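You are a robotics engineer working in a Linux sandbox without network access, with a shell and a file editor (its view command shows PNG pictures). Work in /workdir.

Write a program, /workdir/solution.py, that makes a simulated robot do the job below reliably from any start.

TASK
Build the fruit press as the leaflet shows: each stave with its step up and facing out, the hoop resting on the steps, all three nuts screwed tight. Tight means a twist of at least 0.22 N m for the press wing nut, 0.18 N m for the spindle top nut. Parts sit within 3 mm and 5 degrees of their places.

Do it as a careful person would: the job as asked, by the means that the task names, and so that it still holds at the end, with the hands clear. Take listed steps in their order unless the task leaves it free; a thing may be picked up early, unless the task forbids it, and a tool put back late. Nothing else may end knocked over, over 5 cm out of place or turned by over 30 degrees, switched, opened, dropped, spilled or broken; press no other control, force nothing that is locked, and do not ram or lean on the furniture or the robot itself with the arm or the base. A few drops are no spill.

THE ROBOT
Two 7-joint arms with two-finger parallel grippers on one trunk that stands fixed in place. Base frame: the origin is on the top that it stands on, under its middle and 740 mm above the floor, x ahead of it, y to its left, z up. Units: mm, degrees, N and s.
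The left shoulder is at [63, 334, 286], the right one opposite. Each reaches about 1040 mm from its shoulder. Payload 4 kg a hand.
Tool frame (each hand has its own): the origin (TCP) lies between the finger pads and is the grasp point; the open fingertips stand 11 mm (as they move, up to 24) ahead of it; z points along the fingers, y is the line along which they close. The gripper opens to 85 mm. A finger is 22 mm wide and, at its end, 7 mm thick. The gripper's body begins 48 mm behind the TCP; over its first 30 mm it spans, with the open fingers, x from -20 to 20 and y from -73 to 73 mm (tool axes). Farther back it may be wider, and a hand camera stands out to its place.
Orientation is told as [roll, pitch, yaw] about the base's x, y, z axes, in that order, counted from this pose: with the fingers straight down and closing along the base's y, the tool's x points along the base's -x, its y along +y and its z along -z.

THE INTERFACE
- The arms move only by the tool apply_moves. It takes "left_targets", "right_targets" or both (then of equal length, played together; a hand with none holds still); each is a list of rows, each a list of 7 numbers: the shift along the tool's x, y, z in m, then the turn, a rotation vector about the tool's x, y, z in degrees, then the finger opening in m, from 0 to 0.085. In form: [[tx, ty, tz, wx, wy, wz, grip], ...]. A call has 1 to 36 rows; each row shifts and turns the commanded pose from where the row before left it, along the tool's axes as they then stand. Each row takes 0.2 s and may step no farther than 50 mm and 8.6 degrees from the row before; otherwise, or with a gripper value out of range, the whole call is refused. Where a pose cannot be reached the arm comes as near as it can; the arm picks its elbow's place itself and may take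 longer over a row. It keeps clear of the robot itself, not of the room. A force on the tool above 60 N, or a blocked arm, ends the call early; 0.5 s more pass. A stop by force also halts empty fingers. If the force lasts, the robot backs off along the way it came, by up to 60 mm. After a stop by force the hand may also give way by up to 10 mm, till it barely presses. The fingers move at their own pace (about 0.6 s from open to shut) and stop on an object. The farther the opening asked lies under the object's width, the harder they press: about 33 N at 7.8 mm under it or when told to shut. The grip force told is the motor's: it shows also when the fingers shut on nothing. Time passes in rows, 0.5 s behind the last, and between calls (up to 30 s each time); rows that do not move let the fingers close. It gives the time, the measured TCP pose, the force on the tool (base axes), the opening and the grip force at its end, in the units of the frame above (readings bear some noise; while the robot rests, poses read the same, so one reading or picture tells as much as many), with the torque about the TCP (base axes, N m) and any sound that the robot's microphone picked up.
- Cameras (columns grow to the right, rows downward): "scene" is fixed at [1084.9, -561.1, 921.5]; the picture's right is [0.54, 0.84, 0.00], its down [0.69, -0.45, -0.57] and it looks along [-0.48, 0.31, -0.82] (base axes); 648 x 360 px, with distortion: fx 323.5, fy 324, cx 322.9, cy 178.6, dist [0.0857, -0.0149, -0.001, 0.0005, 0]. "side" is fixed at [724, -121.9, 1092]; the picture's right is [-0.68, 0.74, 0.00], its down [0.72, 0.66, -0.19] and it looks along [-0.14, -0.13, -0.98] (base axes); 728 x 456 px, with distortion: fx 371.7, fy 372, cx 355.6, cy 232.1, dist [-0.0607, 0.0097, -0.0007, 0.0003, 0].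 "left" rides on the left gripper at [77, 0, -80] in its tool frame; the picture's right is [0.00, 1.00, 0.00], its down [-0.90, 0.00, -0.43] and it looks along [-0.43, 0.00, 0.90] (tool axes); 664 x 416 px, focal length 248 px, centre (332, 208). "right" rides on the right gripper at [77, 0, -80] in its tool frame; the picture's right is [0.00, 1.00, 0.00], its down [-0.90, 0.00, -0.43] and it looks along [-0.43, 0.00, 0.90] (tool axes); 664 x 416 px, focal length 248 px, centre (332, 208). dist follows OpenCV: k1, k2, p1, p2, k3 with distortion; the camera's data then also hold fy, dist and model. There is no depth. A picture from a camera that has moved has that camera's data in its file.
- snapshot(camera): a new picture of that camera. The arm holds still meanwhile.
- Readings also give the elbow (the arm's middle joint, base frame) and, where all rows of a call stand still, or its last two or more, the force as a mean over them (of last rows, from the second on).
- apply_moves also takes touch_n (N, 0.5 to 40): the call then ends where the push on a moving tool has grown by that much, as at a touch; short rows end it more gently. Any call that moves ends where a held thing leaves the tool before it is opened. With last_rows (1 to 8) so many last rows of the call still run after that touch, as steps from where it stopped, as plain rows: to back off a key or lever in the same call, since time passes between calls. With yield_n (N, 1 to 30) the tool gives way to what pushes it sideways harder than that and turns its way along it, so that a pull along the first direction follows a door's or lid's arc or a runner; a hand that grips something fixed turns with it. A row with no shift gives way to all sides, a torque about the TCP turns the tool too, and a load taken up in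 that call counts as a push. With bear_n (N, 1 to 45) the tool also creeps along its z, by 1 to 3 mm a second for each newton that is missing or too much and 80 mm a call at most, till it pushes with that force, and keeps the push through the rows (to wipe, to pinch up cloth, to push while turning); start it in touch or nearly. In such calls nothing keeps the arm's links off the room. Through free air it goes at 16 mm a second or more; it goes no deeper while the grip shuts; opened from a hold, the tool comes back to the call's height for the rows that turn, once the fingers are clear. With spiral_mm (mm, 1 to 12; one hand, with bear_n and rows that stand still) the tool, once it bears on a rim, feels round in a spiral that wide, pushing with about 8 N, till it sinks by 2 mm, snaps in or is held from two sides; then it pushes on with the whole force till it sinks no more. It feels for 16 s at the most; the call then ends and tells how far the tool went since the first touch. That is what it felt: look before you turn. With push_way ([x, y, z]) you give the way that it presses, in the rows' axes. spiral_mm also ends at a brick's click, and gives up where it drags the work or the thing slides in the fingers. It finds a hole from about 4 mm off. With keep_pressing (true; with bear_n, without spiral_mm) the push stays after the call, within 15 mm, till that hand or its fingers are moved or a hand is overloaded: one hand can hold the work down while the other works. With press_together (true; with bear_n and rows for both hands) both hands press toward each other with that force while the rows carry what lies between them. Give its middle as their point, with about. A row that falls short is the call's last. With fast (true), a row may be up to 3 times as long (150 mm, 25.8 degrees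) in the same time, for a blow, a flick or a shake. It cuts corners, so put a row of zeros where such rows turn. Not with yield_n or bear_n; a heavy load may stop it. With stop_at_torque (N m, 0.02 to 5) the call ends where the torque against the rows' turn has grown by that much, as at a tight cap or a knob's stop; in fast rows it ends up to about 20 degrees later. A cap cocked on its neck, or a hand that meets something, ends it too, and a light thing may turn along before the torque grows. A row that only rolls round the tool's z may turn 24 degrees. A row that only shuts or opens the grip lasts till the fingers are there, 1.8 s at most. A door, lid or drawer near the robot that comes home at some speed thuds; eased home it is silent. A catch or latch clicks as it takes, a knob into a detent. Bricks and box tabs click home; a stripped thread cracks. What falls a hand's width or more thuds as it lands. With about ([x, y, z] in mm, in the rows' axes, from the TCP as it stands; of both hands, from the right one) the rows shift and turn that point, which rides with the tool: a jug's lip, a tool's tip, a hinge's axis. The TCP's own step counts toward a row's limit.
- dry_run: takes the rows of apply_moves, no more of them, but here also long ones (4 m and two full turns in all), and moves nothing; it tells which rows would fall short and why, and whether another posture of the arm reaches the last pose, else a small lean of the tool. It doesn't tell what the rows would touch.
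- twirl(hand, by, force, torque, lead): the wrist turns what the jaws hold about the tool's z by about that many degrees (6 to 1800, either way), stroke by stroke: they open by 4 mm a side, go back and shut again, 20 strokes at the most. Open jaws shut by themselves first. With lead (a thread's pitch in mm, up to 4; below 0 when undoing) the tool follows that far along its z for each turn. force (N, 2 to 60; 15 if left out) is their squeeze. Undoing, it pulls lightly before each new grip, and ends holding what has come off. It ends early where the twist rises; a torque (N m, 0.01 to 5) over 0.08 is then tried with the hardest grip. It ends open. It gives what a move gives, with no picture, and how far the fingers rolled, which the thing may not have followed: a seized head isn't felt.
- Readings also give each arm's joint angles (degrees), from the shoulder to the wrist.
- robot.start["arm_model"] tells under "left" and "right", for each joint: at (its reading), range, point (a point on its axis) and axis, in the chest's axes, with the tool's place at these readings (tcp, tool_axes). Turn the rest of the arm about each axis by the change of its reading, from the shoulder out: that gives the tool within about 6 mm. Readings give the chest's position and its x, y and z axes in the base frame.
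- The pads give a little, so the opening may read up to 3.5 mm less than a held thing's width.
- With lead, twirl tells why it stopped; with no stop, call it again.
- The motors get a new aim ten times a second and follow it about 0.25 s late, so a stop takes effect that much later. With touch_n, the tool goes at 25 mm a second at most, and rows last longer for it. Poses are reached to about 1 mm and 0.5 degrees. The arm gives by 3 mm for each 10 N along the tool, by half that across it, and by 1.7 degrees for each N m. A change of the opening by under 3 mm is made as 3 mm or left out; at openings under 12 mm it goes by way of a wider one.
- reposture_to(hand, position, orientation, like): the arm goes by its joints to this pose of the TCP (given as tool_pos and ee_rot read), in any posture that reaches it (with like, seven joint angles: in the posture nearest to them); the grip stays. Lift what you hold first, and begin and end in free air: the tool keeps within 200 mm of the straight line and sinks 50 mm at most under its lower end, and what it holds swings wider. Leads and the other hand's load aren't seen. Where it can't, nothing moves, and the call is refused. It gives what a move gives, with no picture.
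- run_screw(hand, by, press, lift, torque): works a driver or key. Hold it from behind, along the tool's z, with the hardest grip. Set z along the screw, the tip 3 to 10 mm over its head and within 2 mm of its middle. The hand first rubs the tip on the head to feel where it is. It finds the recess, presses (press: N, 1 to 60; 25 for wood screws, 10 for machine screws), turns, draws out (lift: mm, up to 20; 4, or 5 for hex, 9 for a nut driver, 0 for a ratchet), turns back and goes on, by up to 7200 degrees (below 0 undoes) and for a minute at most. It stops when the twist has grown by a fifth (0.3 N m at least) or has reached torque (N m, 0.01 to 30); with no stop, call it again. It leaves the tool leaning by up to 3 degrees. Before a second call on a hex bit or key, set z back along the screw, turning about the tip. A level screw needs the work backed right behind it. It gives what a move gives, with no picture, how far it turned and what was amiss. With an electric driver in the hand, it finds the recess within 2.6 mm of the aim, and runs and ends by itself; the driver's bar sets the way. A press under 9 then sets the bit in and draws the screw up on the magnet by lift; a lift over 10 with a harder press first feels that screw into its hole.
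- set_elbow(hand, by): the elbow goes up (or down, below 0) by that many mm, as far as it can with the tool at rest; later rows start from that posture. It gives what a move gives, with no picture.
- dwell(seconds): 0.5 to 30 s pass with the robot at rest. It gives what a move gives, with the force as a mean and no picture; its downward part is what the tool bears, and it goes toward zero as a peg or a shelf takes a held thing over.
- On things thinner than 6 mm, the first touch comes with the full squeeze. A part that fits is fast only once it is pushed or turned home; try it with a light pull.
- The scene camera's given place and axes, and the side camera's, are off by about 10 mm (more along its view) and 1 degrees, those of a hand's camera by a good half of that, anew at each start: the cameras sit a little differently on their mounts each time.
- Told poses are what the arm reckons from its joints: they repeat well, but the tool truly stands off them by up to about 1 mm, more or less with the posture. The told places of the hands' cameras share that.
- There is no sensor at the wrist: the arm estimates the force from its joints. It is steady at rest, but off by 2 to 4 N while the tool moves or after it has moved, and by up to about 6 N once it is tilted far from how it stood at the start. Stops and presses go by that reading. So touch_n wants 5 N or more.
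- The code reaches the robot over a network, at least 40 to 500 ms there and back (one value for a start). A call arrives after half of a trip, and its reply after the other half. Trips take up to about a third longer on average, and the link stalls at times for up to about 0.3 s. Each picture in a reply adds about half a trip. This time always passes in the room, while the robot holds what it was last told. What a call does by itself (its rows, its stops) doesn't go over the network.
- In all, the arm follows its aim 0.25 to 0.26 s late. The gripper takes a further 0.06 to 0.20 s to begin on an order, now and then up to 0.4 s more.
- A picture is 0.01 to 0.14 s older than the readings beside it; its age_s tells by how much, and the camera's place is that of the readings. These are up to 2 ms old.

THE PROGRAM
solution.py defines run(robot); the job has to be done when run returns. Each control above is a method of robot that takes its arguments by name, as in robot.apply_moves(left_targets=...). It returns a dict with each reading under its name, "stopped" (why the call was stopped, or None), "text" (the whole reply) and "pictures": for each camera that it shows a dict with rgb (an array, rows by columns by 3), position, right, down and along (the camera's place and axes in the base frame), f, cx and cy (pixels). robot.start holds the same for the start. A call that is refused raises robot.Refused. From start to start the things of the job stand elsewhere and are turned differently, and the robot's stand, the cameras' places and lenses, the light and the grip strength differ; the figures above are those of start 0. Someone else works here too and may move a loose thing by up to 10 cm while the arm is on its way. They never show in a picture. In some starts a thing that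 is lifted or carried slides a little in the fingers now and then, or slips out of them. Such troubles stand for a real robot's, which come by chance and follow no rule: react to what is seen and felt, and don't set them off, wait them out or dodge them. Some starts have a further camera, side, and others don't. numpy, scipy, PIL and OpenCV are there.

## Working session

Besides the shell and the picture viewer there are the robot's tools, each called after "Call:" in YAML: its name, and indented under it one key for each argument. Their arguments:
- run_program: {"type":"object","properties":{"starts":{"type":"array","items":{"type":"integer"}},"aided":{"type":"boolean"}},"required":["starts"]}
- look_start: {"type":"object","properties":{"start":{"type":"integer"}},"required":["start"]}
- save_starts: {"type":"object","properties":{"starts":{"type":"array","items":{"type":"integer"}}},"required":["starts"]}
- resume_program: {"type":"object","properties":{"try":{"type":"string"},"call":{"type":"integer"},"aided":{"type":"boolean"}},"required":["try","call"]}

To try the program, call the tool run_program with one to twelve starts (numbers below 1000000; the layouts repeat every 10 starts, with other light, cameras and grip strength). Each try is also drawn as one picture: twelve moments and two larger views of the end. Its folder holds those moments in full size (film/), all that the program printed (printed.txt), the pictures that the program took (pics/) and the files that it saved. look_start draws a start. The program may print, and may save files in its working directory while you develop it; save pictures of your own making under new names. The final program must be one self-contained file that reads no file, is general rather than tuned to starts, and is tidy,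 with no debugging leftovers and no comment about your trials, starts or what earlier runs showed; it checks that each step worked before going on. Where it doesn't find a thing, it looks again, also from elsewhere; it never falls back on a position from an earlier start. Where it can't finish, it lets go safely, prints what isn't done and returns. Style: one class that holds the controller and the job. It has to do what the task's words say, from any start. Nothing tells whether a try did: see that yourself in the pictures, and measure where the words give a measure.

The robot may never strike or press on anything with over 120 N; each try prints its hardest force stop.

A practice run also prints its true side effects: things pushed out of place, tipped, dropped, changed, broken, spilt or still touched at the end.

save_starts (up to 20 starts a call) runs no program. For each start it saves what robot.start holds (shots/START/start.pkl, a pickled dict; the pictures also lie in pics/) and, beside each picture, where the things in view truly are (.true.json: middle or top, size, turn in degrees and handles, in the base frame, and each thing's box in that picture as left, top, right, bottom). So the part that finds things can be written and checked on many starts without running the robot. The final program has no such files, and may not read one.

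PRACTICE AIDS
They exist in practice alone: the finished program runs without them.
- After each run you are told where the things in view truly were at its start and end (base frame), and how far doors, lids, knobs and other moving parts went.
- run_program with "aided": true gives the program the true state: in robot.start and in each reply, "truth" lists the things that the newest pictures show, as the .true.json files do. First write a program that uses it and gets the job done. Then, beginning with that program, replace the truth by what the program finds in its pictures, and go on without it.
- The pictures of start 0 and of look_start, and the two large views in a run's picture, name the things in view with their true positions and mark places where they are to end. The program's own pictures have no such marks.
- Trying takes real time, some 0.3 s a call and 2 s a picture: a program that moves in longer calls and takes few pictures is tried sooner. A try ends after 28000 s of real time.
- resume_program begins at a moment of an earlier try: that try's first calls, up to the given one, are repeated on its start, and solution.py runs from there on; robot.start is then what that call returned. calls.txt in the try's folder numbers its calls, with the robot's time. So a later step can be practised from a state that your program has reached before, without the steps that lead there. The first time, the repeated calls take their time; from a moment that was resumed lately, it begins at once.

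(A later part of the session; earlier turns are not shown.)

```bash
cd /workdir && cat src/d_arm.py src/d_grips.py
```

```text
# ---------------------------------------------------------------- arms and hands

HANDS = ("right", "left")
OTHER = dict(zip(HANDS, HANDS[::-1]))
DOWN = np.diag([-1.0, 1.0, -1.0, 1.0])
CAMERA = frame([77, 0, -80], [-0.43, 0, 0.90], Y)
WIDE = 85.0
ARM_LENGTH, NEAREST, FARTHEST = 1040.0, 258.0, 722.0
UNSEEN_HEIGHT = 290.0


def make_arm(start, hand):
    """The arm's joint points, joint axes and tool pose with all joints at zero."""
    model = start["arm_model"][hand]
    chest = frame(start["chest position"], start["chest axes"][2], start["chest axes"][0])
    arm = Record(points=place(chest, model["point"]), axes=unit(model["axis"]) @ chest[:3, :3].T,
                 tool=chest @ frame(model["tcp"], model["tool_axes"][2], model["tool_axes"][0]))
    tools, points, axes = arm_chain(arm, -np.array([model["at"]]))
    return Record(points=points[0], axes=axes[0], tool=tools[0], limits=np.array(model["range"]),
                  wrist=place(inverse(tools[0]), points[0, 5]))


def arm_chain(arm, postures):
    """Tool poses, joint points and joint axes for rows of joint angles."""
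    angles = np.radians(postures)[..., None, None]
    cross = np.cross(np.eye(3), arm.axes[:, None])
    links = np.tile(np.eye(4), (len(postures), 7, 1, 1))
    links[..., :3, :3] += np.sin(angles) * cross + (1 - np.cos(angles)) * (cross @ cross)
    links[..., :3, 3] = arm.points - np.einsum("njab,jb->nja", links[..., :3, :3], arm.points)
    for j in range(1, 7):
        links[:, j] = links[:, j - 1] @ links[:, j]
    points, axes = (np.einsum("njab,jb->nja", links[..., :3, :3], v) for v in (arm.points, arm.axes))
    return links[:, 6] @ arm.tool, points + links[..., :3, 3], axes


def follow(arm, postures, goals, rounds=2):
    """Postures that reach the goals with the least joint motion, as the robot chooses them."""
    for _ in range(rounds):
        tools, points, axes = arm_chain(arm, postures)
        left = goals[:, :3, :3] @ tools[:, :3, :3].transpose(0, 2, 1)
        error = np.c_[(goals - tools)[:, :3, 3] / 1000, (left - left.transpose(0, 2, 1))[:, [2, 0, 1], [1, 2, 0]] / 2]
        slopes = np.dstack([np.cross(axes, tools[:, None, :3, 3] - points) / 1000, axes])
        normal = slopes.transpose(0, 2, 1) @ slopes + 1e-5 * np.eye(6)
        postures = postures + np.degrees(slopes @ np.linalg.solve(normal, error[..., None]))[..., 0]
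    return postures


def track(arm, posture, way):
    postures = []
    for goal in way:
        posture = follow(arm, posture[None], goal[None])[0]
        postures.append(posture)
    return np.array(postures)


def stretch(arm, tools):
    """From the shoulder to the wrist, for each tool pose."""
    return tools[:, :3, :3] @ arm.wrist + tools[:, :3, 3] - arm.points[1]


def elbow_up(arm, tools):
    """The postures that reach these tool poses with the elbow at its highest."""
    def zyz(R):
        return np.degrees(np.c_[np.arctan2(R[:, 1, 2], R[:, 0, 2]), np.arccos(np.clip(R[:, 2, 2], -1, 1)),
                                np.arctan2(R[:, 2, 1], -R[:, 2, 0])])

    upper, fore = distance(arm.points[3], arm.points[1]), distance(arm.points[5], arm.points[3])
    out = stretch(arm, tools)
    span = np.clip(np.linalg.norm(out, axis=1), upper - fore + 1, upper + fore - 1)
    lift = np.degrees(np.arccos((upper ** 2 + span ** 2 - fore ** 2) / (2 * upper * span)))
    bend = np.degrees(np.arccos((span ** 2 - upper ** 2 - fore ** 2) / (2 * upper * fore)))
    lean = np.degrees(np.arctan2(np.hypot(out[:, 0], out[:, 1]), out[:, 2])) - lift
    slew = np.degrees(np.arctan2(out[:, 1], out[:, 0]))
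    forearm = Rotation.from_euler("ZY", np.c_[slew, lean + bend], degrees=True).as_matrix()
    wrist = zyz(forearm.transpose(0, 2, 1) @ tools[:, :3, :3] @ arm.tool[:3, :3].T)
    senses = np.sign(arm.axes.sum(axis=1))
    return follow(arm, np.c_[slew, lean, 0 * slew, bend, wrist] * senses, tools)


def leeway(arm, postures):
    """Degrees that each posture keeps from the joints' ends, from reaching backward and from singular postures."""
    ends = np.minimum(postures - arm.limits[:, 0], arm.limits[:, 1] - postures) * (1, 1, 1, 2, 1, 1.5, 1)
    slew, lean, swivel, elbow, _, wrist, _ = postures.T
    return np.min([ends.min(axis=1), 120 - np.abs(slew), 105 - np.abs(swivel), elbow - 10, wrist - 12,
                   np.hypot(lean, np.abs(swivel) - 90) - 15], axis=0)


def within_reach(arm, tools, nearest, farthest):
    """The poses, slid level toward or away from the shoulder till the arm reaches them."""
    out = stretch(arm, tools)
    flat = np.hypot(out[:, 0], out[:, 1])
    least, most = (np.sqrt(np.maximum(r ** 2 - out[:, 2] ** 2, 170 ** 2)) for r in (nearest, farthest))
    tools = tools.copy()
    tools[:, :2, 3] += out[:, :2] * (np.clip(flat, least, most) / flat - 1)[:, None]
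    return tools


def arm_balls(arm, postures):
    """Balls along the upper arm and the forearm, for each posture."""
    points = arm_chain(arm, postures)[1]
    shares = np.linspace(0.2, 1, 9)[:, None]
    centres = np.hstack([points[:, [a]] + shares * (points[:, [b]] - points[:, [a]]) for a, b in ((1, 3), (3, 5))])
    return np.dstack([centres, np.full(centres.shape[:2], 52.0)])


def fingertip(gap):
    """How far the fingertips stand ahead of the TCP; they swing forward as they shut."""
    return np.sqrt(57.5 ** 2 - (gap / 2 - 5.7) ** 2) - 33


def hand_balls(gap):
    """Balls that fill the gripper, its camera and the wrist, in the tool's frame."""
    def fill(radius, xs, a, b, count):
        return [(x, y, z, radius) for x in xs for y, z in np.linspace(a, b, count)]

    y, tip = gap / 2, fingertip(gap)
    finger = np.array(
        fill(0.5, (-10.5, 0, 10.5), (y + 0.5, tip - 0.5), (y + 6, tip - 0.5), 2)
        + fill(3.25, (-7.75, 0, 7.75), (y + 3.25, tip - 3.25), (y + 3.25, tip - 35), 7)
        + fill(3.5, (-7.5, 0, 7.5), (y + 7, tip - 9), (y + 10, tip - 35), 5)
        + fill(7, (-7, 7), (y + 12, tip - 40), (y + 25, tip - 51), 3)
        + fill(7, (-5, 5), (y + 25, tip - 51), (55 + gap / 12, -63 - gap / 3.5), 5)
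        + fill(6.5, (-13, 0, 13), (y + 7.6, tip - 44.5), (13, -77), 6)
        + fill(10, (-10, 10), (8, -68), (45, -72), 4)
        + fill(22, (-9, 9), (0, -100), (20, -100), 2))
    body = (fill(43, (0,), (0, -128), (0, -310), 7) + fill(43, (45,), (0, -148), (0, -165), 2)
            + fill(26, (50, 83), (0, -104), (0, -104), 1) + fill(20, (-37,), (0, -98), (0, -118), 2))
    return np.vstack([finger, finger * (1, -1, 1, 1), body])


def outline_balls(s, spacing=7.0):
    """Small balls over a shape's corners, edges and rods."""
    rods = [np.linspace(cone[[0, 1, 2, 6]], cone[[3, 4, 5, 7]], 8)[1:-1] for cone in s.cones if cone[6] < 14]
    points = np.vstack([corners(s), s.edges[:, 0]])
    points = points[np.unique(np.round(points / spacing), axis=0, return_index=True)[1]]
    return np.vstack([np.c_[points, np.full(len(points), 1.0)], *rods])


def mask_fingers(view, gap):
    """Mark the pixels of a hand camera's view that its own gripper covers."""
    balls = hand_balls(gap)
    centres = place(view.told @ inverse(CAMERA), balls[:, :3])
    depths = place(inverse(view.pose), centres)[:, 2]
    for pixel, depth, ball in zip(project(view, centres), depths, balls):
        if ball[3] < 15 and depth > 15:
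            cv2.circle(view.free, np.int32(np.round(pixel)), int(view.focal[0] * (ball[3] + 1.8) / depth + 1), 0, -1)


def pad_shape():
    """The edges of the wide open finger pads that the hand's own camera sees, in the tool's frame."""
    inner, near, far, tip, root = 43.05, 10.7, -11.3, 12.1, -25.5
    side = [(near, inner + y, z) for y, z in ((1.5, tip - 3.1), (6.75, tip - 3.1), (6.75, root), (1.5, root))]
    lines = [*zip(side, side[1:] + side[:1]), ((8, inner, tip), (-8.5, inner, tip)),
             ((far, inner, tip - 6), (far, inner, root + 1)), ((far, inner, root), (far, inner + 4, root))]
    edges = np.concatenate([line(a, b, X, X, 1.0)[1:-1] for a, b in lines])
    return shape(np.concatenate([edges, edges * (1, -1, 1)]), solids=box(1, 1, root - 2, root - 1).solids)


def find_mount(view):
    """How a hand camera sits off its told place, judged by where it sees the open fingers."""
    view, pads = altered(view, pose=CAMERA, free=np.ones_like(view.free)), pad_shape()
    depths = [shift(*depth * CAMERA[:3, 2]) for depth in range(-39, 40, 3)]
    shifts = grid(20, 1.5) @ CAMERA[:3, :3].T
    depth, across = divmod(sweep(pads, depths, shifts, [view], 2).argmax(), len(shifts))
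    pose = shift(*shifts[across]) @ depths[depth]
    for reaches in ((5, 3, 2, 1.5), (1.5, 1.2)):
        pose = fit(pads, pose, [view], (3, 3, 3, 1, 1, 1), reaches).pose
    return inverse(CAMERA) @ inverse(pose) @ CAMERA


def middle_pose(poses):
    return shift(*np.median([T[:3, 3] for T in poses], axis=0)) @ turn(np.median([*map(rotation_vector, poses)], axis=0))


def trim_mount(mount, views, scene):
    """The mount, turned about the finger pads till the views agree with the scene's shape."""
    pads, errors, weights = shift(z=-7), [], []
    for view in views:
        axes = view.told @ inverse(CAMERA) @ pads
        result = fit(scene, np.eye(4), [view], (0, 0, 0, 0.3, 0.3, 0.3), (3, 2, 1.5), axes=axes)
        errors.append(rotation_vector(inverse(axes) @ result.pose @ axes))
        weights.append(result.share * result.count + 1e-6)
    error = about(pads[:3, 3], turn(np.average(errors, axis=0, weights=weights)))
    return inverse(CAMERA) @ inverse(error) @ CAMERA @ mount


def overview_poses(arm, slew):
    """Tool poses from which the hand's camera sees the table from high above, the inmost two first."""
    side, poses = -np.sign(arm.points[1, 1]), []
    for azimuth, radius, roll, slant in ((55, 480, -70, 0), (55, 470, 80, 0), (25, 560, 0, 20), (-5, 430, 80, 0),
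                                         (20, 400, 0, -15), (-5, 450, -70, 0)):
        out = heading(side * (azimuth + slew))
        eye = arm.points[1] * (1, 1, 0) + radius * out + 490 * Z
        poses.append(frame(eye, np.tan(np.radians(slant)) * out - Z, heading(bearing(out) + side * roll - 90)))
    return within_reach(arm, np.array(poses) @ inverse(CAMERA), 300, 700)


def rest_pose(arm):
    azimuth = 35 * np.sign(arm.points[1, 1])
    return shift(*arm.points[1, :2], 400) @ turn(Z, azimuth) @ shift(400) @ turn(Z, 180) @ DOWN


def rest_posture(arm):
    return elbow_up(arm, rest_pose(arm)[None])


def stroke(tool):
    """From this tool pose half a turn to the right, and back to the middle of it."""
    return [tool @ turn(Z, angle) for angle in (90, 180, 90)]


# ---------------------------------------------------------------- the things, and how to know, hold and fit them

LIFT, PUSH = 30.0, 48.0


def make_thing(name, s, colour=None, middle=(0, 0, 0), girth=0, rests=(), tumbles=(), lookalikes=(), slack=0):
    """A thing on the table.

    Its colour shows within `girth` of the point `middle`, on a long thing `slack` farther. It mostly lies in one of
    the turns `rests`, and after a fall in any of `tumbles`; `lookalikes` are turns that change its looks but little.
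    While it has a carrier, it rides along at the pose `berth` in the carrier's frame.
    """
    return Record(name=name, shape=s, colour=colour, middle=np.array(middle, float), girth=girth, rests=rests,
                  tumbles=tumbles, lookalikes=[about(middle, R) for R in lookalikes], pose=None, carrier=None,
                  berth=None, slack=slack, radius=np.linalg.norm(corners(s)[:, :2], axis=1).max())


def make_part(thing, grips, twins, stands, seat, first_touch, lift, cradles=(), torque=0.0, rack=None, berth=None):
    """A thing that goes into the press, at the pose `seat` in the base's frame.

    It is brought `lift` above its seat and meets the press `first_touch` above it; a nut is tightened
    to `torque`. Its twins are the turns that leave it as it was, its stands the ways to set it down on
    the table, its cradles the places on the rack where it lies without rolling. Leads are poses
    where it may lie, and it is `sure` while its pose needs no closer look; views are the last close
    looks at it, and tries counts the moves planned since it last came up with the hand.
    """
    vars(thing).update(grips=grips, twins=np.array([about(thing.middle, R) for R in twins]), cradles=cradles,
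                       stands=[grounded(thing.shape, T) for T in stands], seat=seat, first_touch=first_touch,
                       lift=lift, torque=torque, tight=not torque, carrier=rack, berth=berth,
                       leads=[], sure=bool(rack), views=[], tries=0)
    return thing


def pinches(centre, closing, approach, width, tilts, bites, slides=(0,), spare=7.0, steepest=180, cost=0.0):
    """Grips across `closing`, tilted about it, whose fingertips pass the centre by each bite.

    A grip holds the tool's pose in the part's frame. Deep grips amid the pads cost least.
    Those tilted by no more than `steepest` are final: they will do for fitting the part.
    """
    grips = []
    for tilt, bite, slide, side in product(tilts, bites, slides, (1, -1)):
        z = turn(closing, tilt)[:3, :3] @ approach
        x = np.cross(side * closing, z)
        grips.append(Record(pose=frame(np.add(centre, (bite - fingertip(width)) * z + slide * x), z, x), width=width,
                            opening=min(width + 2 * spare, WIDE), rough=False,
                            cost=cost + (max(bites) - bite) / (np.ptp(bites) + 2) * 2 + abs(slide) * 0.15,
                            final=abs(tilt) <= steepest and (steepest > 0 or slide == 0)))
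    return grips


def rough_grips(part):
    """Grips from all sides on the part as it lies. Those cost least that meet it deep and at opposite points."""
    grips, balls = [], outline_balls(part.shape, 2)
    for R in attitudes(10, spun(15, 180)):
        axes = (inverse(part.pose) @ R @ DOWN)[:3, :3]
        points = (balls[:, :3] - part.middle) @ axes
        for slide, bite in product(both_ways(0, 8, 15), (6, 3, 0)) if R[2, 2] > 0.45 else ():
            between = (np.abs(points[:, 0] - slide) < 11.5) & (points[:, 2] < bite)
            if between.sum() > 8:
                reaches = [side * points[between, 1] + balls[between, 3] - 1 for side in (1, -1)]
                a, b = (points[between][reach > reach.max() - 1.5].mean(axis=0) for reach in reaches)
                width = 2 * np.ceil((reaches[0].max() + reaches[1].max()) / 2)
                cost = (4 * np.hypot(*(a - b)[::2]) / max(width, 4) + abs(slide) / 10
                        + max(0, 5 - bite + max(a[2], b[2])) / 2)
                if cost < 3.5 and width < 60:
                    centre = part.middle + axes @ (slide, (reaches[0].max() - reaches[1].max()) / 2, 0)
                    grips += pinches(centre, axes[:, 1], axes[:, 2], width, (0,), (bite,), (0,), 4, -1, cost)
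    for grip in grips:
        grip.rough = True
    return grips


def push_grips(part, way):
    """Grips without width that put the shut fingertips just behind the part, to push it this way."""
    points, middle, fingers, grips = corners(part.shape, part.pose), middle_of(part), hand_balls(0), []
    rear = middle + ((points - middle) @ way).min() * way
    for tool in (R @ DOWN for R in attitudes(24, spun(45)) if R[2, 2] > 0.6):
        lowest = (fingers[:, :3] @ tool[2, :3] - fingers[:, 3]).min()
        for back, height in product((-6, 0, 6, 12, 18), (3, 6.5, 10)):
            x, y, _ = rear - back * way - fingertip(0) * tool[:3, 2]
            pose = inverse(part.pose) @ shift(x, y, points[:, 2].min() + height - lowest) @ tool
            grips.append(Record(pose=pose, width=0, opening=0, cost=back / 10 + height / 2))
    return grips


def combined(first, then):
    return [B @ A for A, B in product(first, then)]


def leans(axis, *angles):
    return [turn(axis, angle) for angle in angles]


def make_fixtures():
    return [make_thing("base", base_shape(), "red", (0, 0, 30), 90, spun(10), lookalikes=leans(Z, 180)),
            make_thing("rack", rack_shape(), "blue", (0, -5, MAT_TOP), 135, spun(8)),
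            make_thing("mat", box(270, 280, 0, MAT_TOP, step=6), "blue", (0, 0, MAT_TOP), 135, spun(5, 180)),
            make_thing("leaflet", leaflet_shape(), "white", (0, 76, 132), 150, spun(6))]


def make_ring():
    thing = make_thing("ring", ring_shape(), "iron", (0, 0, 12), 62, spun(9, 180), attitudes(20, spun(20, 180)),
                       spun(36, 180)[1:])
    grips = [grip for a in range(36, 145, 9) for grip in pinches(
        50.8 * heading(a) + 11 * Z, heading(a), -Z, 24.5, both_ways(0, 10, 18, 26, 34), (8, 6, 4, 2), spare=8)]
    return make_part(thing, grips, spun(180), spun(30, 180), shift(z=PAN_FLOOR), POST_TOP - PAN_FLOOR, 190)


def make_stave(rack, berth):
    lying = combined(combined(spun(90, 180), leans(X, 90)), spun(10, 180))
    thing = make_thing("stave", stave_shape(), "oak", (0, 0, 51), 22, spun(15, 180) + lying,
                       attitudes(15, spun(45, 180)), [turn(axis, 180) for axis in (X, Y, Z)], 28)
    grips = pinches((0, 0, 80), Y, -Z, 12, both_ways(0, 8, 16, 24, 32), (22, 14, 7), both_ways(0, 4), spare=6)
    for closing, width in ((X, 24), (Y, 12)):
        grips += pinches((0, 0, 66), closing, -Z, width, both_ways(45, 60), (5, 2), both_ways(0, 7), 6, -1, 2)
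    return make_part(thing, grips, spun(360), spun(30), None, RING_HEIGHT, 110, rack=rack, berth=berth)


def make_hoop():
    thing = make_thing("hoop", tube(52, 55.8, 0, HOOP_HEIGHT), "red", (0, 0, HOOP_HEIGHT / 2), 60, spun(360),
                       attitudes(15, spun(360)))
    grips = pinches((53.5, 0, 22), X, -Z, 4, both_ways(0, 10, 20, 30, 40), (16, 10, 6, 3), steepest=20)
    return make_part(thing, grips, combined(spun(20), leans(X, 0, 180)), spun(360), shift(z=PAN_FLOOR + STAVE_STEP),
                     STAVE_HEIGHT - STAVE_STEP, 95)


def make_plunger():
    thing = make_thing("plunger", plunger_shape(), "oak", (0, 0, 15), 39, spun(360) + combined(leans(X, 9), spun(45)),
                       attitudes(12, spun(360)))
    grips = (pinches((0, 0, 82), Y, -Z, 26, both_ways(0, 15, 30, 40, 50, 60), (14, 9), spare=6, steepest=15)
             + pinches((0, 0, 50), Y, -Z, 26, both_ways(45, 60, 75), (12, 7), steepest=-1, cost=2))
    return make_part(thing, grips, spun(20), spun(360), shift(z=PAN_FLOOR), STAVE_STEP + HOOP_HEIGHT, 185)


def make_beam(rack):
    thing = make_thing("beam", beam_shape(), "oak", (0, 0, 8), 40, combined(leans(X, 0, 90, -90), spun(6, 180)),
                       attitudes(20, spun(15, 180)))
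    grips = [grip for closing in (X, Y)
             for grip in pinches((0, 0, 66), closing, -Z, 10, both_ways(0, 10, 20, 30), (4.5,), spare=10)]
    grips += pinches((0, 0, 42), X, -Z, 16.2, both_ways(45, 60, 75), (9, 5), steepest=-1, cost=2)
    return make_part(thing, grips, spun(180), [], shift(z=POST_SHOULDER), 36, 55, [RACK_REST], 0, rack, RACK_REST)


def make_wing_nut(x):
    thing = make_thing("wing nut", wing_nut_shape(), "brass", (0, 0, 10), 16,
                       combined(leans(X, 90), spun(20)) + spun(20, 180), attitudes(20, spun(20, 180)))
    wing_tips = pinches((0, 0, 15.5), X, -Z, 42, range(-170, 181, 10), (9, 6, 4, 2.5), both_ways(0, 4, 7.5), steepest=0)
    between_wings = pinches((0, 0, 8.6), Z, -Y, 17.2, range(-60, 61, 10), (6.5, 4, 2), (0,), 5, -1, 1.5)
    hub_faces = pinches((0, 0, 5.5), Z, -Y, 11, range(-50, 51, 10), (-2, -3.6), both_ways(0, 4, 7), 5, -1, 4.5)
    cradles = [shift(*slot[:2, 3], RAIL_TOP + 6.3) @ lean @ turn(Z, 90) @ shift(z=-5.5)
               for slot in RACK_SLOTS for lean in leans(Y, 90, -90)]
    return make_part(thing, wing_tips + between_wings + hub_faces, spun(180),
                     combined(leans(X, *both_ways(0, 18, 90)), spun(30, 180)), shift(x, 0, POST_SHOULDER + BEAM_HEIGHT),
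                     POST_TOP - POST_SHOULDER - BEAM_HEIGHT, 45, cradles, 0.35)


def make_bar():
    thing = make_thing("bar", bar_shape(), "red", (0, 0, BAR_HEIGHT / 2), 15,
                       combined(combined(leans(X, 0, 90), leans(Y, 0, 14, -14)), spun(10, 180)),
                       combined(combined(leans(X, 0, 45, 90, 135), leans(Y, 0, 12, 24, 36, 48)), spun(10)))
    grips = (pinches((0, 0, 6), Y, -Z, 27.6, both_ways(0, 15, 30), (4, 2))
             + pinches((0, 9, 6), X, -Z, 27.6, (-30, -45, -60), (4, 2, 0), both_ways(0, 4, 7), 6, -1, 2))
    return make_part(thing, grips, combined(spun(180), leans(X, 0, 180)), spun(30, 180),
                     shift(z=POST_SHOULDER + SQUARE_FOOT), SPINDLE_TOP - SQUARE_FOOT, 45)


def make_top_nut():
    lying = combined(leans(X, 90), spun(20))
    thing = make_thing("top nut", top_nut_shape(), "black", (0, 0, 11), 13, spun(360) + lying,
                       attitudes(20, spun(360)), leans(X, 180))
    grips = pinches((0, 0, 11), Y, -Z, 27, range(-165, 181, 15), (6, 3.5, 1), both_ways(0, 3, 7), steepest=0)
    return make_part(thing, grips, spun(30), spun(360) + combined(leans(X, 15, 90), spun(60)),
                     shift(z=POST_SHOULDER + SQUARE_FOOT + BAR_HEIGHT),
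                     SPINDLE_TOP - SQUARE_FOOT - BAR_HEIGHT, 45, torque=0.3)


def heights_of(part):
    """How high the middle of the part may be, lying or standing."""
    return sorted({10, 22, max(22, part.middle[2] + 6)})


def is_round(part):
    return len(part.twins) > 10


def turning_grip(nut):
    return min((grip for grip in nut.grips if grip.final), key=lambda grip: grip.pose[2, 3])


def middle_of(thing, pose=None):
    return place(thing.pose if pose is None else pose, thing.middle)
```

```bash
cd /workdir && sed -n 1,500p src/e_control.py
```

```text
# ---------------------------------------------------------------- the controller and the job

class FruitPress:
    """Drives the robot, keeps track of where every thing lies, and builds the press.

    A step that goes wrong raises RuntimeError, after which the part is looked for and tried again.
    """

    def __init__(self, robot):
        self.robot = robot
        self.readings = robot.start
        self.arms = {hand: make_arm(robot.start, hand) for hand in HANDS}
        self.aims = {hand: self.tool(hand) for hand in HANDS}
        self.openings = dict.fromkeys(HANDS, WIDE)
        self.mounts = {hand: find_mount(make_view(robot.start["pictures"][hand])) for hand in HANDS}
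        self.tables, self.dead_ends = {}, {hand: [] for hand in HANDS}
        self.hand, self.held, self.floor = "right", None, 0.0
        self.base, self.rack, self.mat, self.leaflet = self.fixtures = make_fixtures()
        self.ring = make_ring()
        self.staves = [make_stave(self.rack, berth) for berth in RACK_SLOTS]
        self.upper_parts = [make_hoop(), make_plunger(), make_beam(self.rack), make_wing_nut(-POST_X),
                            make_wing_nut(POST_X), make_bar(), make_top_nut()]
        self.parts = [self.ring, *self.staves, *self.upper_parts]
        self.stand = make_thing("robot", stand_shape(self.arms.values()))
        self.stand.pose = np.eye(4)
        self.things = [self.stand, *self.fixtures, *self.parts]

    # ------------------------------------------------------------ readings and plain moves

    def reading(self, name, hand=None):
        return np.array(self.readings[f"{hand or self.hand}_{name}"], float)

    def tool(self, hand=None):
        roll, pitch, yaw = self.reading("ee_rot", hand)
        return shift(*self.reading("tool_pos", hand)) @ turn(Z, yaw) @ turn(Y, pitch) @ turn(X, roll) @ DOWN

    @property
    def aim(self):
        return self.aims[self.hand]

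    @property
    def arm(self):
        return self.arms[self.hand]

    def call(self, control, **arguments):
        try:
            reply = getattr(self.robot, control)(**arguments)
        except self.robot.Refused as refusal:
            raise RuntimeError(f"the robot refused: {refusal}") from refusal
        if "right_tool_pos" in reply:
            self.readings = reply
            if self.held:
                self.held.pose = self.tool() @ self.held.in_hand
        return reply

    def play(self, way, openings=None, **options):
        """Send the tool through these poses, one a row. Tells whether all rows ran."""
        openings = np.broadcast_to(self.openings[self.hand] if openings is None else openings, len(way))
        start = self.aim
        steps = [inverse(A) @ B for A, B in zip([start, *way], way)]
        rows = [[*map(float, S[:3, 3] / 1000), *map(float, rotation_vector(S)), float(opening) / 1000]
                for S, opening in zip(steps, openings)]
        for first in range(0, len(rows), 36):
            reply = self.call("apply_moves", **{f"{self.hand}_targets": rows[first:first + 36]}, **options)
            last = min(first + 36, len(rows)) - 1
            self.aims[self.hand], self.openings[self.hand] = way[last], float(openings[last])
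            if reply["stopped"] or "out of reach" in reply["text"]:
                self.aims[self.hand] = tool = self.tool()
                if "on the row's line" in reply["text"]:
                    line = through(start, way, stride=0.25, angle=0.25)
                    self.aims[self.hand] = min(line, key=lambda T: sum(apart(T, tool)))
                return False
        return True

    def slide(self, *poses, speed=120.0, **options):
        """Straight through these poses, at this many mm a second."""
        return self.play(through(self.aim, poses, stride=speed / 5), **options)

    def rise(self, height):
        return self.slide(within_reach(self.arm, lifted(self.aim, height)[None], NEAREST, FARTHEST)[0])

    def set_fingers(self, opening):
        return self.play([self.aim], opening)

    def squeeze(self, grip):
        """Shut the fingers hard. Tells whether they hold a thing of the grip's width, or with a rough grip of any."""
        shut = self.set_fingers(0 if grip.rough else max(grip.width - 11, 0))
        if grip.rough:
            grip.width = max(float(self.reading("finger_gap")), 4)
        return shut and self.gripping(grip.width)

    def gripping(self, width):
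        return self.reading("finger_force") > 10 and -min(4.5, width - 1.5) < self.reading("finger_gap") - width < 2.5

    # ------------------------------------------------------------ keeping clear

    def gaps(self, balls, ignore=(), enough=20.0):
        """For each set of balls, its least distance to the table and the things on it."""
        return np.minimum((balls[..., 2] - balls[..., 3]).min(axis=1) - self.floor, self.thing_gaps(balls, ignore, enough))

    def thing_gaps(self, balls, ignore, enough):
        things = [t for t in self.things if t.pose is not None and not any(t is u for u in (self.held, *ignore))]
        return np.min([np.full(len(balls), enough), *(gaps_to(t.shape, t.pose, balls, enough) for t in things)], axis=0)

    def load_balls(self):
        """The working hand and what it holds, in the tool's frame."""
        balls = hand_balls(self.reading("finger_gap"))
        if self.held:
            balls = np.vstack([balls, place_balls(self.held.in_hand[None], outline_balls(self.held.shape))[0]])
        return balls

    def arm_gaps(self, hand, postures):
        """How far the arm keeps from the things, from its own hand and from the other arm, once that is idle."""
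        def arm_and_hand(arm, postures):
            outline = np.array([(0, 0, z, 75) for z in (-40, -150, -250)] + [(60, 0, -130, 55)], float)
            return np.hstack([arm_balls(arm, postures), place_balls(arm_chain(arm, postures)[0], outline)])

        def between(A, B):
            return np.min([np.linalg.norm(A[..., :3] - ball[:, None, :3], axis=2) - A[..., 3] - ball[:, None, 3]
                           for ball in B.transpose(1, 0, 2)], axis=(0, 2))

        other = self.arms[OTHER[hand]]
        idle = self.reading("joint angles", OTHER[hand])[None] if hand == self.hand else rest_posture(other)
        mine = arm_and_hand(self.arms[hand], postures)
        return np.min([self.gaps(mine[:, 2:18], enough=30), self.thing_gaps(mine[:, :2], [self.stand], 30),
                       between(mine[:, :9], mine[:, 18:]) - 10, between(mine, arm_and_hand(other, idle))], axis=0)

    def find_route(self, goal, then=(), swivel=np.inf):
        """A clear way of rows to the goal and on through `then`, that ends with the elbow swivelled no farther."""
        def clear(way):
            poses = through(start, way, stride=14, angle=4)
            away = (np.linalg.norm(poses[:, None, :2, 3] - ends[:, :2, 3], axis=2)
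                    + 60 * np.linalg.norm(poses[:, None, :3, :3] - ends[:, :3, :3], axis=(2, 3)))
            return (self.gaps(place_balls(poses, balls)) >= np.minimum(margins + 0.2 * away, 14).min(axis=1)).all()

        arm, start, balls, posture = self.arm, self.aim, self.load_balls(), self.reading("joint angles")
        ends = np.array([start, goal])
        spans = np.linalg.norm(stretch(arm, ends), axis=1)
        margins = np.clip(self.gaps(place_balls(ends, balls)) - 1.5, (-np.inf, -1), 8)
        least_leeway = min(4, leeway(arm, posture[None])[0] - 1)
        least_gap = min(8, self.arm_gaps(self.hand, posture[None])[0] - 6)
        detours = [(ends[:, 2, 3].max() + rise, aside) for aside in (0, 120, -120) for rise in (0, 45, 90, 140, 200, 270)]
        for (height, aside), long_way in product([(None, 0), *detours], (False, True)):
            if height is None:
                way = blend(start, goal, long_way=long_way)
            else:
                A, B = (lifted(T, height - T[2, 3]) for T in ends)
                level_leg = blend(A, B, long_way=long_way)
                bow = np.sin(np.linspace(0, np.pi, len(level_leg) + 1)[1:, None])
                level_leg[:, :3, 3] += aside * bow * unit(np.cross(Z, B[:3, 3] - A[:3, 3]))
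                way = np.concatenate([blend(start, A), level_leg, blend(B, goal)])
            way = within_reach(arm, way, min(NEAREST + 15, *spans), max(FARTHEST - 15, *spans))
            way = through(start, [*way[:-1], goal], stride=48, angle=8.4)
            postures = track(arm, posture, [*way, *through(goal, [goal, *then])])
            if (leeway(arm, postures).min() > least_leeway and abs(postures[-1, 2]) < swivel
                    and self.arm_gaps(self.hand, postures).min() > least_gap and clear(way)):
                return way
        return None

    def swing_to(self, posture):
        """Go by the joints to this posture, if that way is clear."""
        postures = np.linspace(self.reading("joint angles"), posture, 40)
        tools = arm_chain(self.arm, postures)[0]
        if (leeway(self.arm, postures[-1:])[0] < 5 or self.arm_gaps(self.hand, postures).min() < 8
                or self.gaps(place_balls(tools, self.load_balls()), enough=30).min() < 25):
            return False
        goal = tools[-1]
        angles = Rotation.from_matrix((goal @ DOWN)[:3, :3]).as_euler("ZYX", degrees=True)[::-1]
        try:
            reply = self.call("reposture_to", hand=self.hand, position=goal[:3, 3].tolist(),
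                              orientation=angles.tolist(), like=posture.tolist())
        except RuntimeError:
            return False
        self.aims[self.hand] = goal if max(apart(goal, self.tool())) < 2 else self.tool()
        if reply["stopped"]:
            raise RuntimeError(f"the arm was stopped on its way ({reply['stopped']})")
        return True

    def raised(self, pose, height):
        """The pose, raised to this height at least and well within the arm's reach."""
        return within_reach(self.arm, lifted(pose, max(0, height - pose[2, 3]))[None], 300, 690)[0]

    def run_route(self, way):
        if not self.play(way):
            raise RuntimeError(f"the hand was stopped on its way ({self.readings['stopped'] or 'out of reach'})")

    def withdraw(self, height=None):
        """Raise the hand to this height, or else take it to its rest, as far as there is a clear way."""
        if height or not self.swing_to(rest_posture(self.arm)[0]):
            way = self.find_route(self.raised(self.aim, height) if height else rest_pose(self.arm))
            if way is not None:
                self.run_route(way)

    def travel(self, goal, opening=None, then=()):
        """Go to the goal through free air, in a posture from which the poses `then` can be reached."""
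        def swing_above_goal(height):
            last, *back = [*then[::-1], goal, self.raised(goal, height)]
            return self.swing_to(track(self.arm, elbow_up(self.arm, last[None])[0], through(last, back))[-1])

        if max(apart(self.aim, self.tool())) > 3:
            self.aims[self.hand] = self.tool()
        if opening is not None and opening < self.openings[self.hand]:
            self.set_fingers(opening)
        way = self.find_route(goal, then, 35 if len(then) else 55)
        for height, swivel in ((150, 35), (250, 45), (340, 60), (420, 90), (None, 60), (None, 90)):
            if way is None:
                if not any(swing_above_goal(h) for h in (180, 260, 340, 420)):
                    self.withdraw(height)
                way = self.find_route(goal, then, swivel)
        if way is None:
            raise RuntimeError("found no clear way for the hand")
        self.run_route(way)
        if opening is not None and opening > self.openings[self.hand]:
            self.set_fingers(opening)

    def change_to(self, hand):
        """Put the working hand out of the way and go on with this one."""
        if hand != self.hand:
            self.travel(rest_pose(self.arm))
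            self.swing_to(rest_posture(self.arm)[0])
            self.hand = hand

    # ------------------------------------------------------------ keeping track of the things

    def riders(self, thing):
        return [rider for rider in self.parts if rider.carrier is thing]

    def loaded(self, thing):
        """The shape of the thing and all that rides on it."""
        riders = [moved(rider.shape, rider.berth) for rider in self.riders(thing)]
        return join(thing.shape, *riders) if riders else thing.shape

    def set_pose(self, thing, pose):
        thing.pose = pose
        if thing.carrier:
            thing.berth = inverse(thing.carrier.pose) @ pose
        for rider in self.riders(thing):
            rider.pose = None if pose is None else pose @ rider.berth

    def known(self, thing):
        """All else whose place is known."""
        return [t for t in self.things if t.pose is not None and t is not thing and t.carrier is not thing]

    def others(self, thing):
        return [(t.shape, t.pose) for t in self.known(thing)]

    def outline(self, things, margin):
        """Points that ring these things at this distance, seen from above."""
        points = np.vstack([corners(thing.shape, thing.pose)[:, :2] for thing in things])
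        return (points[ConvexHull(points).vertices, None] + circle(margin, 8)).reshape(-1, 2)

    def settle(self, part, pose):
        """The pose, made level and set on what lies beneath where it very nearly is so, and not below the ground."""
        middle, axis = middle_of(part, pose), max((*pose[:3, :3].T, *-pose[:3, :3].T), key=lambda axis: axis[2])
        if angle_between(axis, Z) < 2.5:
            pose = about(middle, turn(swing(axis, Z))) @ pose
        points = corners(part.shape, pose)
        foot = points[:, 2].min()
        on_mat = any(outside(corners(mat.shape, mat.pose), middle) < -part.radius for mat in (self.rack, self.mat))
        ground = MAT_TOP * on_mat
        for z in (ground, MAT_TOP, BLOCK_TOP, PAN_FLOOR):
            feet = np.array([[(x, y, z, 0) for x, y, height in points if height < foot + 1]])
            if foot < ground or abs(foot - z) < 2.5 and abs(self.gaps(feet, self.parts)[0]) < 0.3:
                return lifted(pose, z - foot)
        return pose

    def refit(self, thing, views, spread, reaches=(5, 3, 2, 1.5), axes=None, least=SEEN):
        """Bring the thing's pose in line with these views. Tells whether they show it there."""
        result = fit(self.loaded(thing), thing.pose, views, spread, reaches, self.others(thing), axes)
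        if result.share > least:
            self.set_pose(thing, result.pose)
        return result.share > least

    # ------------------------------------------------------------ looking and finding

    def view_of(self, reply, hand):
        view = make_view(reply["pictures"][hand], self.mounts[hand], self.tables.get(hand))
        mask_fingers(view, self.reading("finger_gap", hand))
        return view

    def look(self):
        return self.view_of(self.call("snapshot", camera=self.hand), self.hand)

    def viewpoints(self, hand, point, eyes, views):
        """Tool poses that put the hand's camera at these eyes, each with its merit, the best first."""
        arm = self.arms[hand]
        tools = np.array([frame(eye, point - eye, heading(a)) for eye in eyes for a in range(0, 360, 30)])
        tools = tools @ turn(X, -6) @ inverse(CAMERA)
        spans = np.linalg.norm(stretch(arm, tools), axis=1)
        tools = tools[(tools[:, 2, 2] < -0.45) & (spans > NEAREST + 10) & (spans < FARTHEST)]
        if not len(tools):
            return []
        postures = elbow_up(arm, tools)
        sides = unit((tools @ CAMERA)[:, :3, 3] - point)
        merit = 40 * sides[:, 2] - 0.06 * np.abs(postures - self.reading("joint angles", hand)).sum(axis=1)
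        for view in views:
            merit -= 130 * np.maximum(0.68 - np.linalg.norm(sides - unit(view.pose[:3, 3] - point), axis=1), 0)
        clear = ((leeway(arm, postures) > 12) & (self.arm_gaps(hand, postures) > 20)
                 & (self.gaps(place_balls(tools, hand_balls(WIDE)), enough=30) > 25))
        return [Record(hand=hand, pose=tools[i], merit=merit[i] - (0 if hand == self.hand else 25))
                for i in sorted(np.nonzero(clear)[0], key=lambda i: -merit[i])[:3]]

    def peek(self, thing, point, reach, views=()):
        """Look at this point of the thing from about this far, and from another side than these views did."""
        sides = np.array([turn(heading(a), slant)[:3, 2] for a in range(0, 360, 30) for slant in (8, 22, 36, 50)])
        for eyes in (point + factor * reach * sides for factor in (1, 1.3, 1.7, 2.2)):
            for s, T in self.others(thing):
                free = [not hidden(s, T, eye, point[None])[0] for eye in eyes]
                eyes = eyes[free] if sum(free) > 3 else eyes
            places = [place for hand in HANDS for place in self.viewpoints(hand, point, eyes, views)]
            for place in sorted(places, key=lambda place: -place.merit):
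                try:
                    self.change_to(place.hand)
                    self.travel(place.pose, WIDE)
                    return self.look()
                except RuntimeError as setback:
                    print(f"Looking from elsewhere: {setback}.")
        raise RuntimeError("found no place to look from")

    def two_views(self, thing, point, reach):
        first = self.peek(thing, point, reach)
        return [first, self.peek(thing, point, reach, [first])]

    def overview(self, hand, count=6, slew=0.0):
        """Pictures of the table from high above."""
        self.change_to(hand)
        self.withdraw(400)
        views = []
        for pose in overview_poses(self.arm, slew)[:count]:
            try:
                self.travel(pose, None if self.held else WIDE)
                views.append(self.look())
            except RuntimeError as setback:
                print(f"Leaving out a picture: {setback}.")
        return views

    def find_fixtures(self, views, least=SEEN):
        """Find the base, the rack, the mat and the leaflet, unless they still are where they were."""
        lost = [thing for thing in self.fixtures if thing.pose is None
                or fit(self.loaded(thing), thing.pose, views, (2, 2, 0, 0, 0, 1), (3, 2, 1.5)).share < FOUND]
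        last_poses = [thing.pose for thing in lost]
        for thing in lost:
            self.set_pose(thing, None)
        for thing, last_pose in zip(lost, last_poses):
            area = circle(650, x=500) if self.base.pose is None else self.outline([self.base], 450)
            known = [t for t in self.known(thing) if t is not self.held]
            fits = [match(thing, self.loaded(thing), point, thing.rests, views, self.others(thing))
                    for point in sightings(thing, views, area, thing.middle[2:], known)[:3]]
            fits = [result for result in fits if result.share > least
                    and (last_pose is None or distance(*(middle_of(thing, T) for T in (result.pose, last_pose))) < 160)]
            self.set_pose(thing, likeliest(fits).pose if fits else last_pose)

    def find_parts(self, views, wanted=None):
        """Get leads to all the parts that lie loose within reach. For the wanted one, weigh every sighting."""
        loose = [part for part in self.parts if not part.carrier and part is not self.held]
        for part in loose:
            part.pose, part.sure = None, False
        area, shoulders = self.outline([self.stand, *self.fixtures], 160), [arm.points[1] for arm in self.arms.values()]
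        for part in loose:
            points = [point for point in sightings(part, views, area, heights_of(part), self.known(part))
                      if any(distance(point, s) < ARM_LENGTH and point[0] > s[0] - 120 for s in shoulders)]
            fits = []
            for point in points[:12]:
                fits.append(match(part, part.shape, point, part.rests, views, self.others(part)))
                if fits[-1].share > CLEAR and part is not wanted:
                    break
            fits.sort(key=lambda result: 2 / np.sqrt(result.count + 1) - result.share)
            part.leads = [self.settle(part, result.pose) for result in fits[:4]]
            part.pose = part.leads[0] if fits and fits[0].share > FOUND else None

    def calibrate(self, views):
        """Settle how each hand's camera sits and what the table looks like to it, and find the fixtures."""
        def remount(hand, mount):
            self.mounts[hand] = mount
            for view in views[hand]:
                view.pose, view.table = view.told @ mount, self.tables[hand]

        for hand in HANDS:
            self.tables[hand] = table_shade(views[hand])
            remount(hand, middle_pose([self.mounts[hand], *map(find_mount, views[hand])]))
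        self.find_fixtures(views["right"] + views["left"], FOUND)
        landmarks = [thing for thing in (self.base, self.rack) if thing.pose is not None]
        for hand in HANDS * 2 if landmarks else ():
            for thing in landmarks:
                self.refit(thing, views["right"] + views["left"], (3, 3, 0, 0, 0, 1), (3, 2, 1.5))
            scene = join(*[moved(self.loaded(thing), thing.pose) for thing in landmarks])
            remount(hand, trim_mount(self.mounts[hand], views[hand], scene))

    def first_survey(self):
        """Raise both hands, look over the table with each, and find all the things."""
        views = {hand: [self.view_of(self.robot.start, hand)] for hand in HANDS}
        for self.hand in HANDS[::-1]:
            self.travel(self.raised(self.aim, 400))
        self.floor = UNSEEN_HEIGHT
        for hand, count in (("left", 4), ("right", 6)):
            views[hand] += self.overview(hand, count)
        self.calibrate(views)
        views = views["right"] + views["left"]
        for slew, least in ((15, FOUND), (-15, SEEN), (None, None)):
            missing = [thing.name for thing in self.fixtures if thing.pose is None]
            if not missing:
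                self.floor = 0.0
                return self.find_parts(views)
            if slew:
                views = self.overview("left", 5, slew) + self.overview("right", 5, slew) or views
                self.find_fixtures(views, least)
        raise RuntimeError(f"cannot find the {' and the '.join(missing)}")

    def survey(self, wanted=None, thorough=False):
        """Look over the table again; to be thorough, with both hands and also from closer by."""
        views = self.overview(self.hand, slew=15 * thorough)
        if thorough:
            views += self.overview(OTHER[self.hand])
        if not views:
            raise RuntimeError("got no picture of the table")
        self.find_fixtures(views)
        for thing in (self.rack, self.base, self.mat) if thorough else ():
            views += self.two_views(thing, middle_of(thing), 300)
        self.find_parts(views, wanted)

    def recognise(self, part, lead, views):
        """The part's best fit in these close views: at the lead, or else where its colour shows round there."""
        def best_match(point, *fits):
            for turns in (part.rests, part.tumbles):
                near = match(part, part.shape, point, turns, views, others)
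                tipped = [turn(heading(a), lean) @ shift(*-near.pose[:3, 3]) @ near.pose
                          for a in range(0, 360, 45) for lean in (5, 11)]
                fits += near, match(part, part.shape, middle_of(part, near.pose), tipped, views, others)
                if likeliest(fits).share > CLEAR and part.girth > 20:
                    break
            return likeliest(fits)

        point, others = middle_of(part, lead), self.others(part)
        at_lead = fit(part.shape, lead, views, (3, 3, 2, 5, 5, 5), others=others)
        best = best_match(point, weighed(part, at_lead, views, others))
        in_seat = distance(best.pose[:3, 3], (self.base.pose @ part.seat)[:3, 3]) < 9
        if in_seat and best.share > (FOUND if part.name == "stave" else SEEN):
            best.share = max(best.share, CLEAR)
        if best.share < CLEAR:
            points = sightings(part, views, circle(130, 24, *point[:2]), [*heights_of(part), 40], self.known(part))
            best = likeliest([best, *map(best_match, points[:2])])
        return best

    def examine(self, part, lead, again=True):
        """Look closely for the part at or near the lead. Tells whether it is there."""
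        part.carrier, part.pose, point = None, lead, middle_of(part, lead)
        part.views = self.two_views(part, point, min(115 + np.ptp(corners(part.shape), axis=0).max(), 260))
        best = self.recognise(part, lead, part.views)
        if again and best.share > SEEN and distance(middle_of(part, best.pose), point) > 25:
            return self.examine(part, self.settle(part, best.pose), False)
        part.sure = best.share > FOUND
        part.pose = self.settle(part, best.pose) if part.sure else None
        return part.sure

    def locate(self, part):
        """Follow the leads to the part, and get new ones while it is not found."""
        for thorough in (False, True, None):
            while part.leads:
                if self.examine(part, part.leads.pop(0)):
                    part.leads = []
                    return
            if thorough is not None:
                self.survey(part, thorough)
                part.leads = [part.pose] if part.carrier else part.leads
        raise RuntimeError("it is nowhere to be seen")

    def doubt(self, part):
        """After several tries in vain, see first whether the part is not rather somewhere else."""
        here, part.tries = part.pose, part.tries + 1
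        self.survey(part, True)
        part.leads = [lead for lead in part.leads if distance(lead[:3, 3], here[:3, 3]) > 30] + [here]

    # ------------------------------------------------------------ choosing grips

    def rate_grips(self, hand, part, poses, grips, lift):
        """How well each grip suits the part at each pose, when the hand comes and goes straight up and down."""
        arm = self.arms[hand]
        tools = (poses[:, None] @ np.array([grip.pose for grip in grips])).reshape(-1, 4, 4)
        which_pose, which_grip = np.divmod(np.arange(len(tools)), len(grips))
        tilts = np.degrees(np.arccos(np.clip(-tools[:, 2, 2], -1, 1)))
        live = np.nonzero(tilts < 73)[0]
        for height in (0, lift):
            span = np.linalg.norm(stretch(arm, lifted(tools[live], height)), axis=1)
            live = live[(span > NEAREST) & (span < FARTHEST)]
        scores = np.full(len(tools), -np.inf)
        for some in np.array_split(live, len(live) // 3000 + 1) if len(live) else ():
            postures = [elbow_up(arm, tools[some])]
            for height in np.linspace(0, lift, int(lift / 50) + 2)[1:]:
                postures.append(follow(arm, postures[-1], lifted(tools[some], height)))
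            free = np.min([leeway(arm, q) for q in postures], axis=0)
            clear = (free > 7) & (self.arm_gaps(hand, postures[0]) > 20)
            scores[some[clear]] = np.minimum(free[clear], 30) * 0.08
        scores -= np.array([grip.cost for grip in grips])[which_grip] + tilts * 0.025
        for dead_end in self.dead_ends[hand]:
            scores -= 2.5 * (np.linalg.norm((tools - dead_end) * (60, 60, 60, 1), axis=(1, 2)) < 45)
        room = np.full(len(tools), 5.0)
        for width, opening in {(grip.width, grip.opening) for grip in grips}:
            alike = np.array([(grip.width, grip.opening) == (width, opening) for grip in grips])[which_grip]
```

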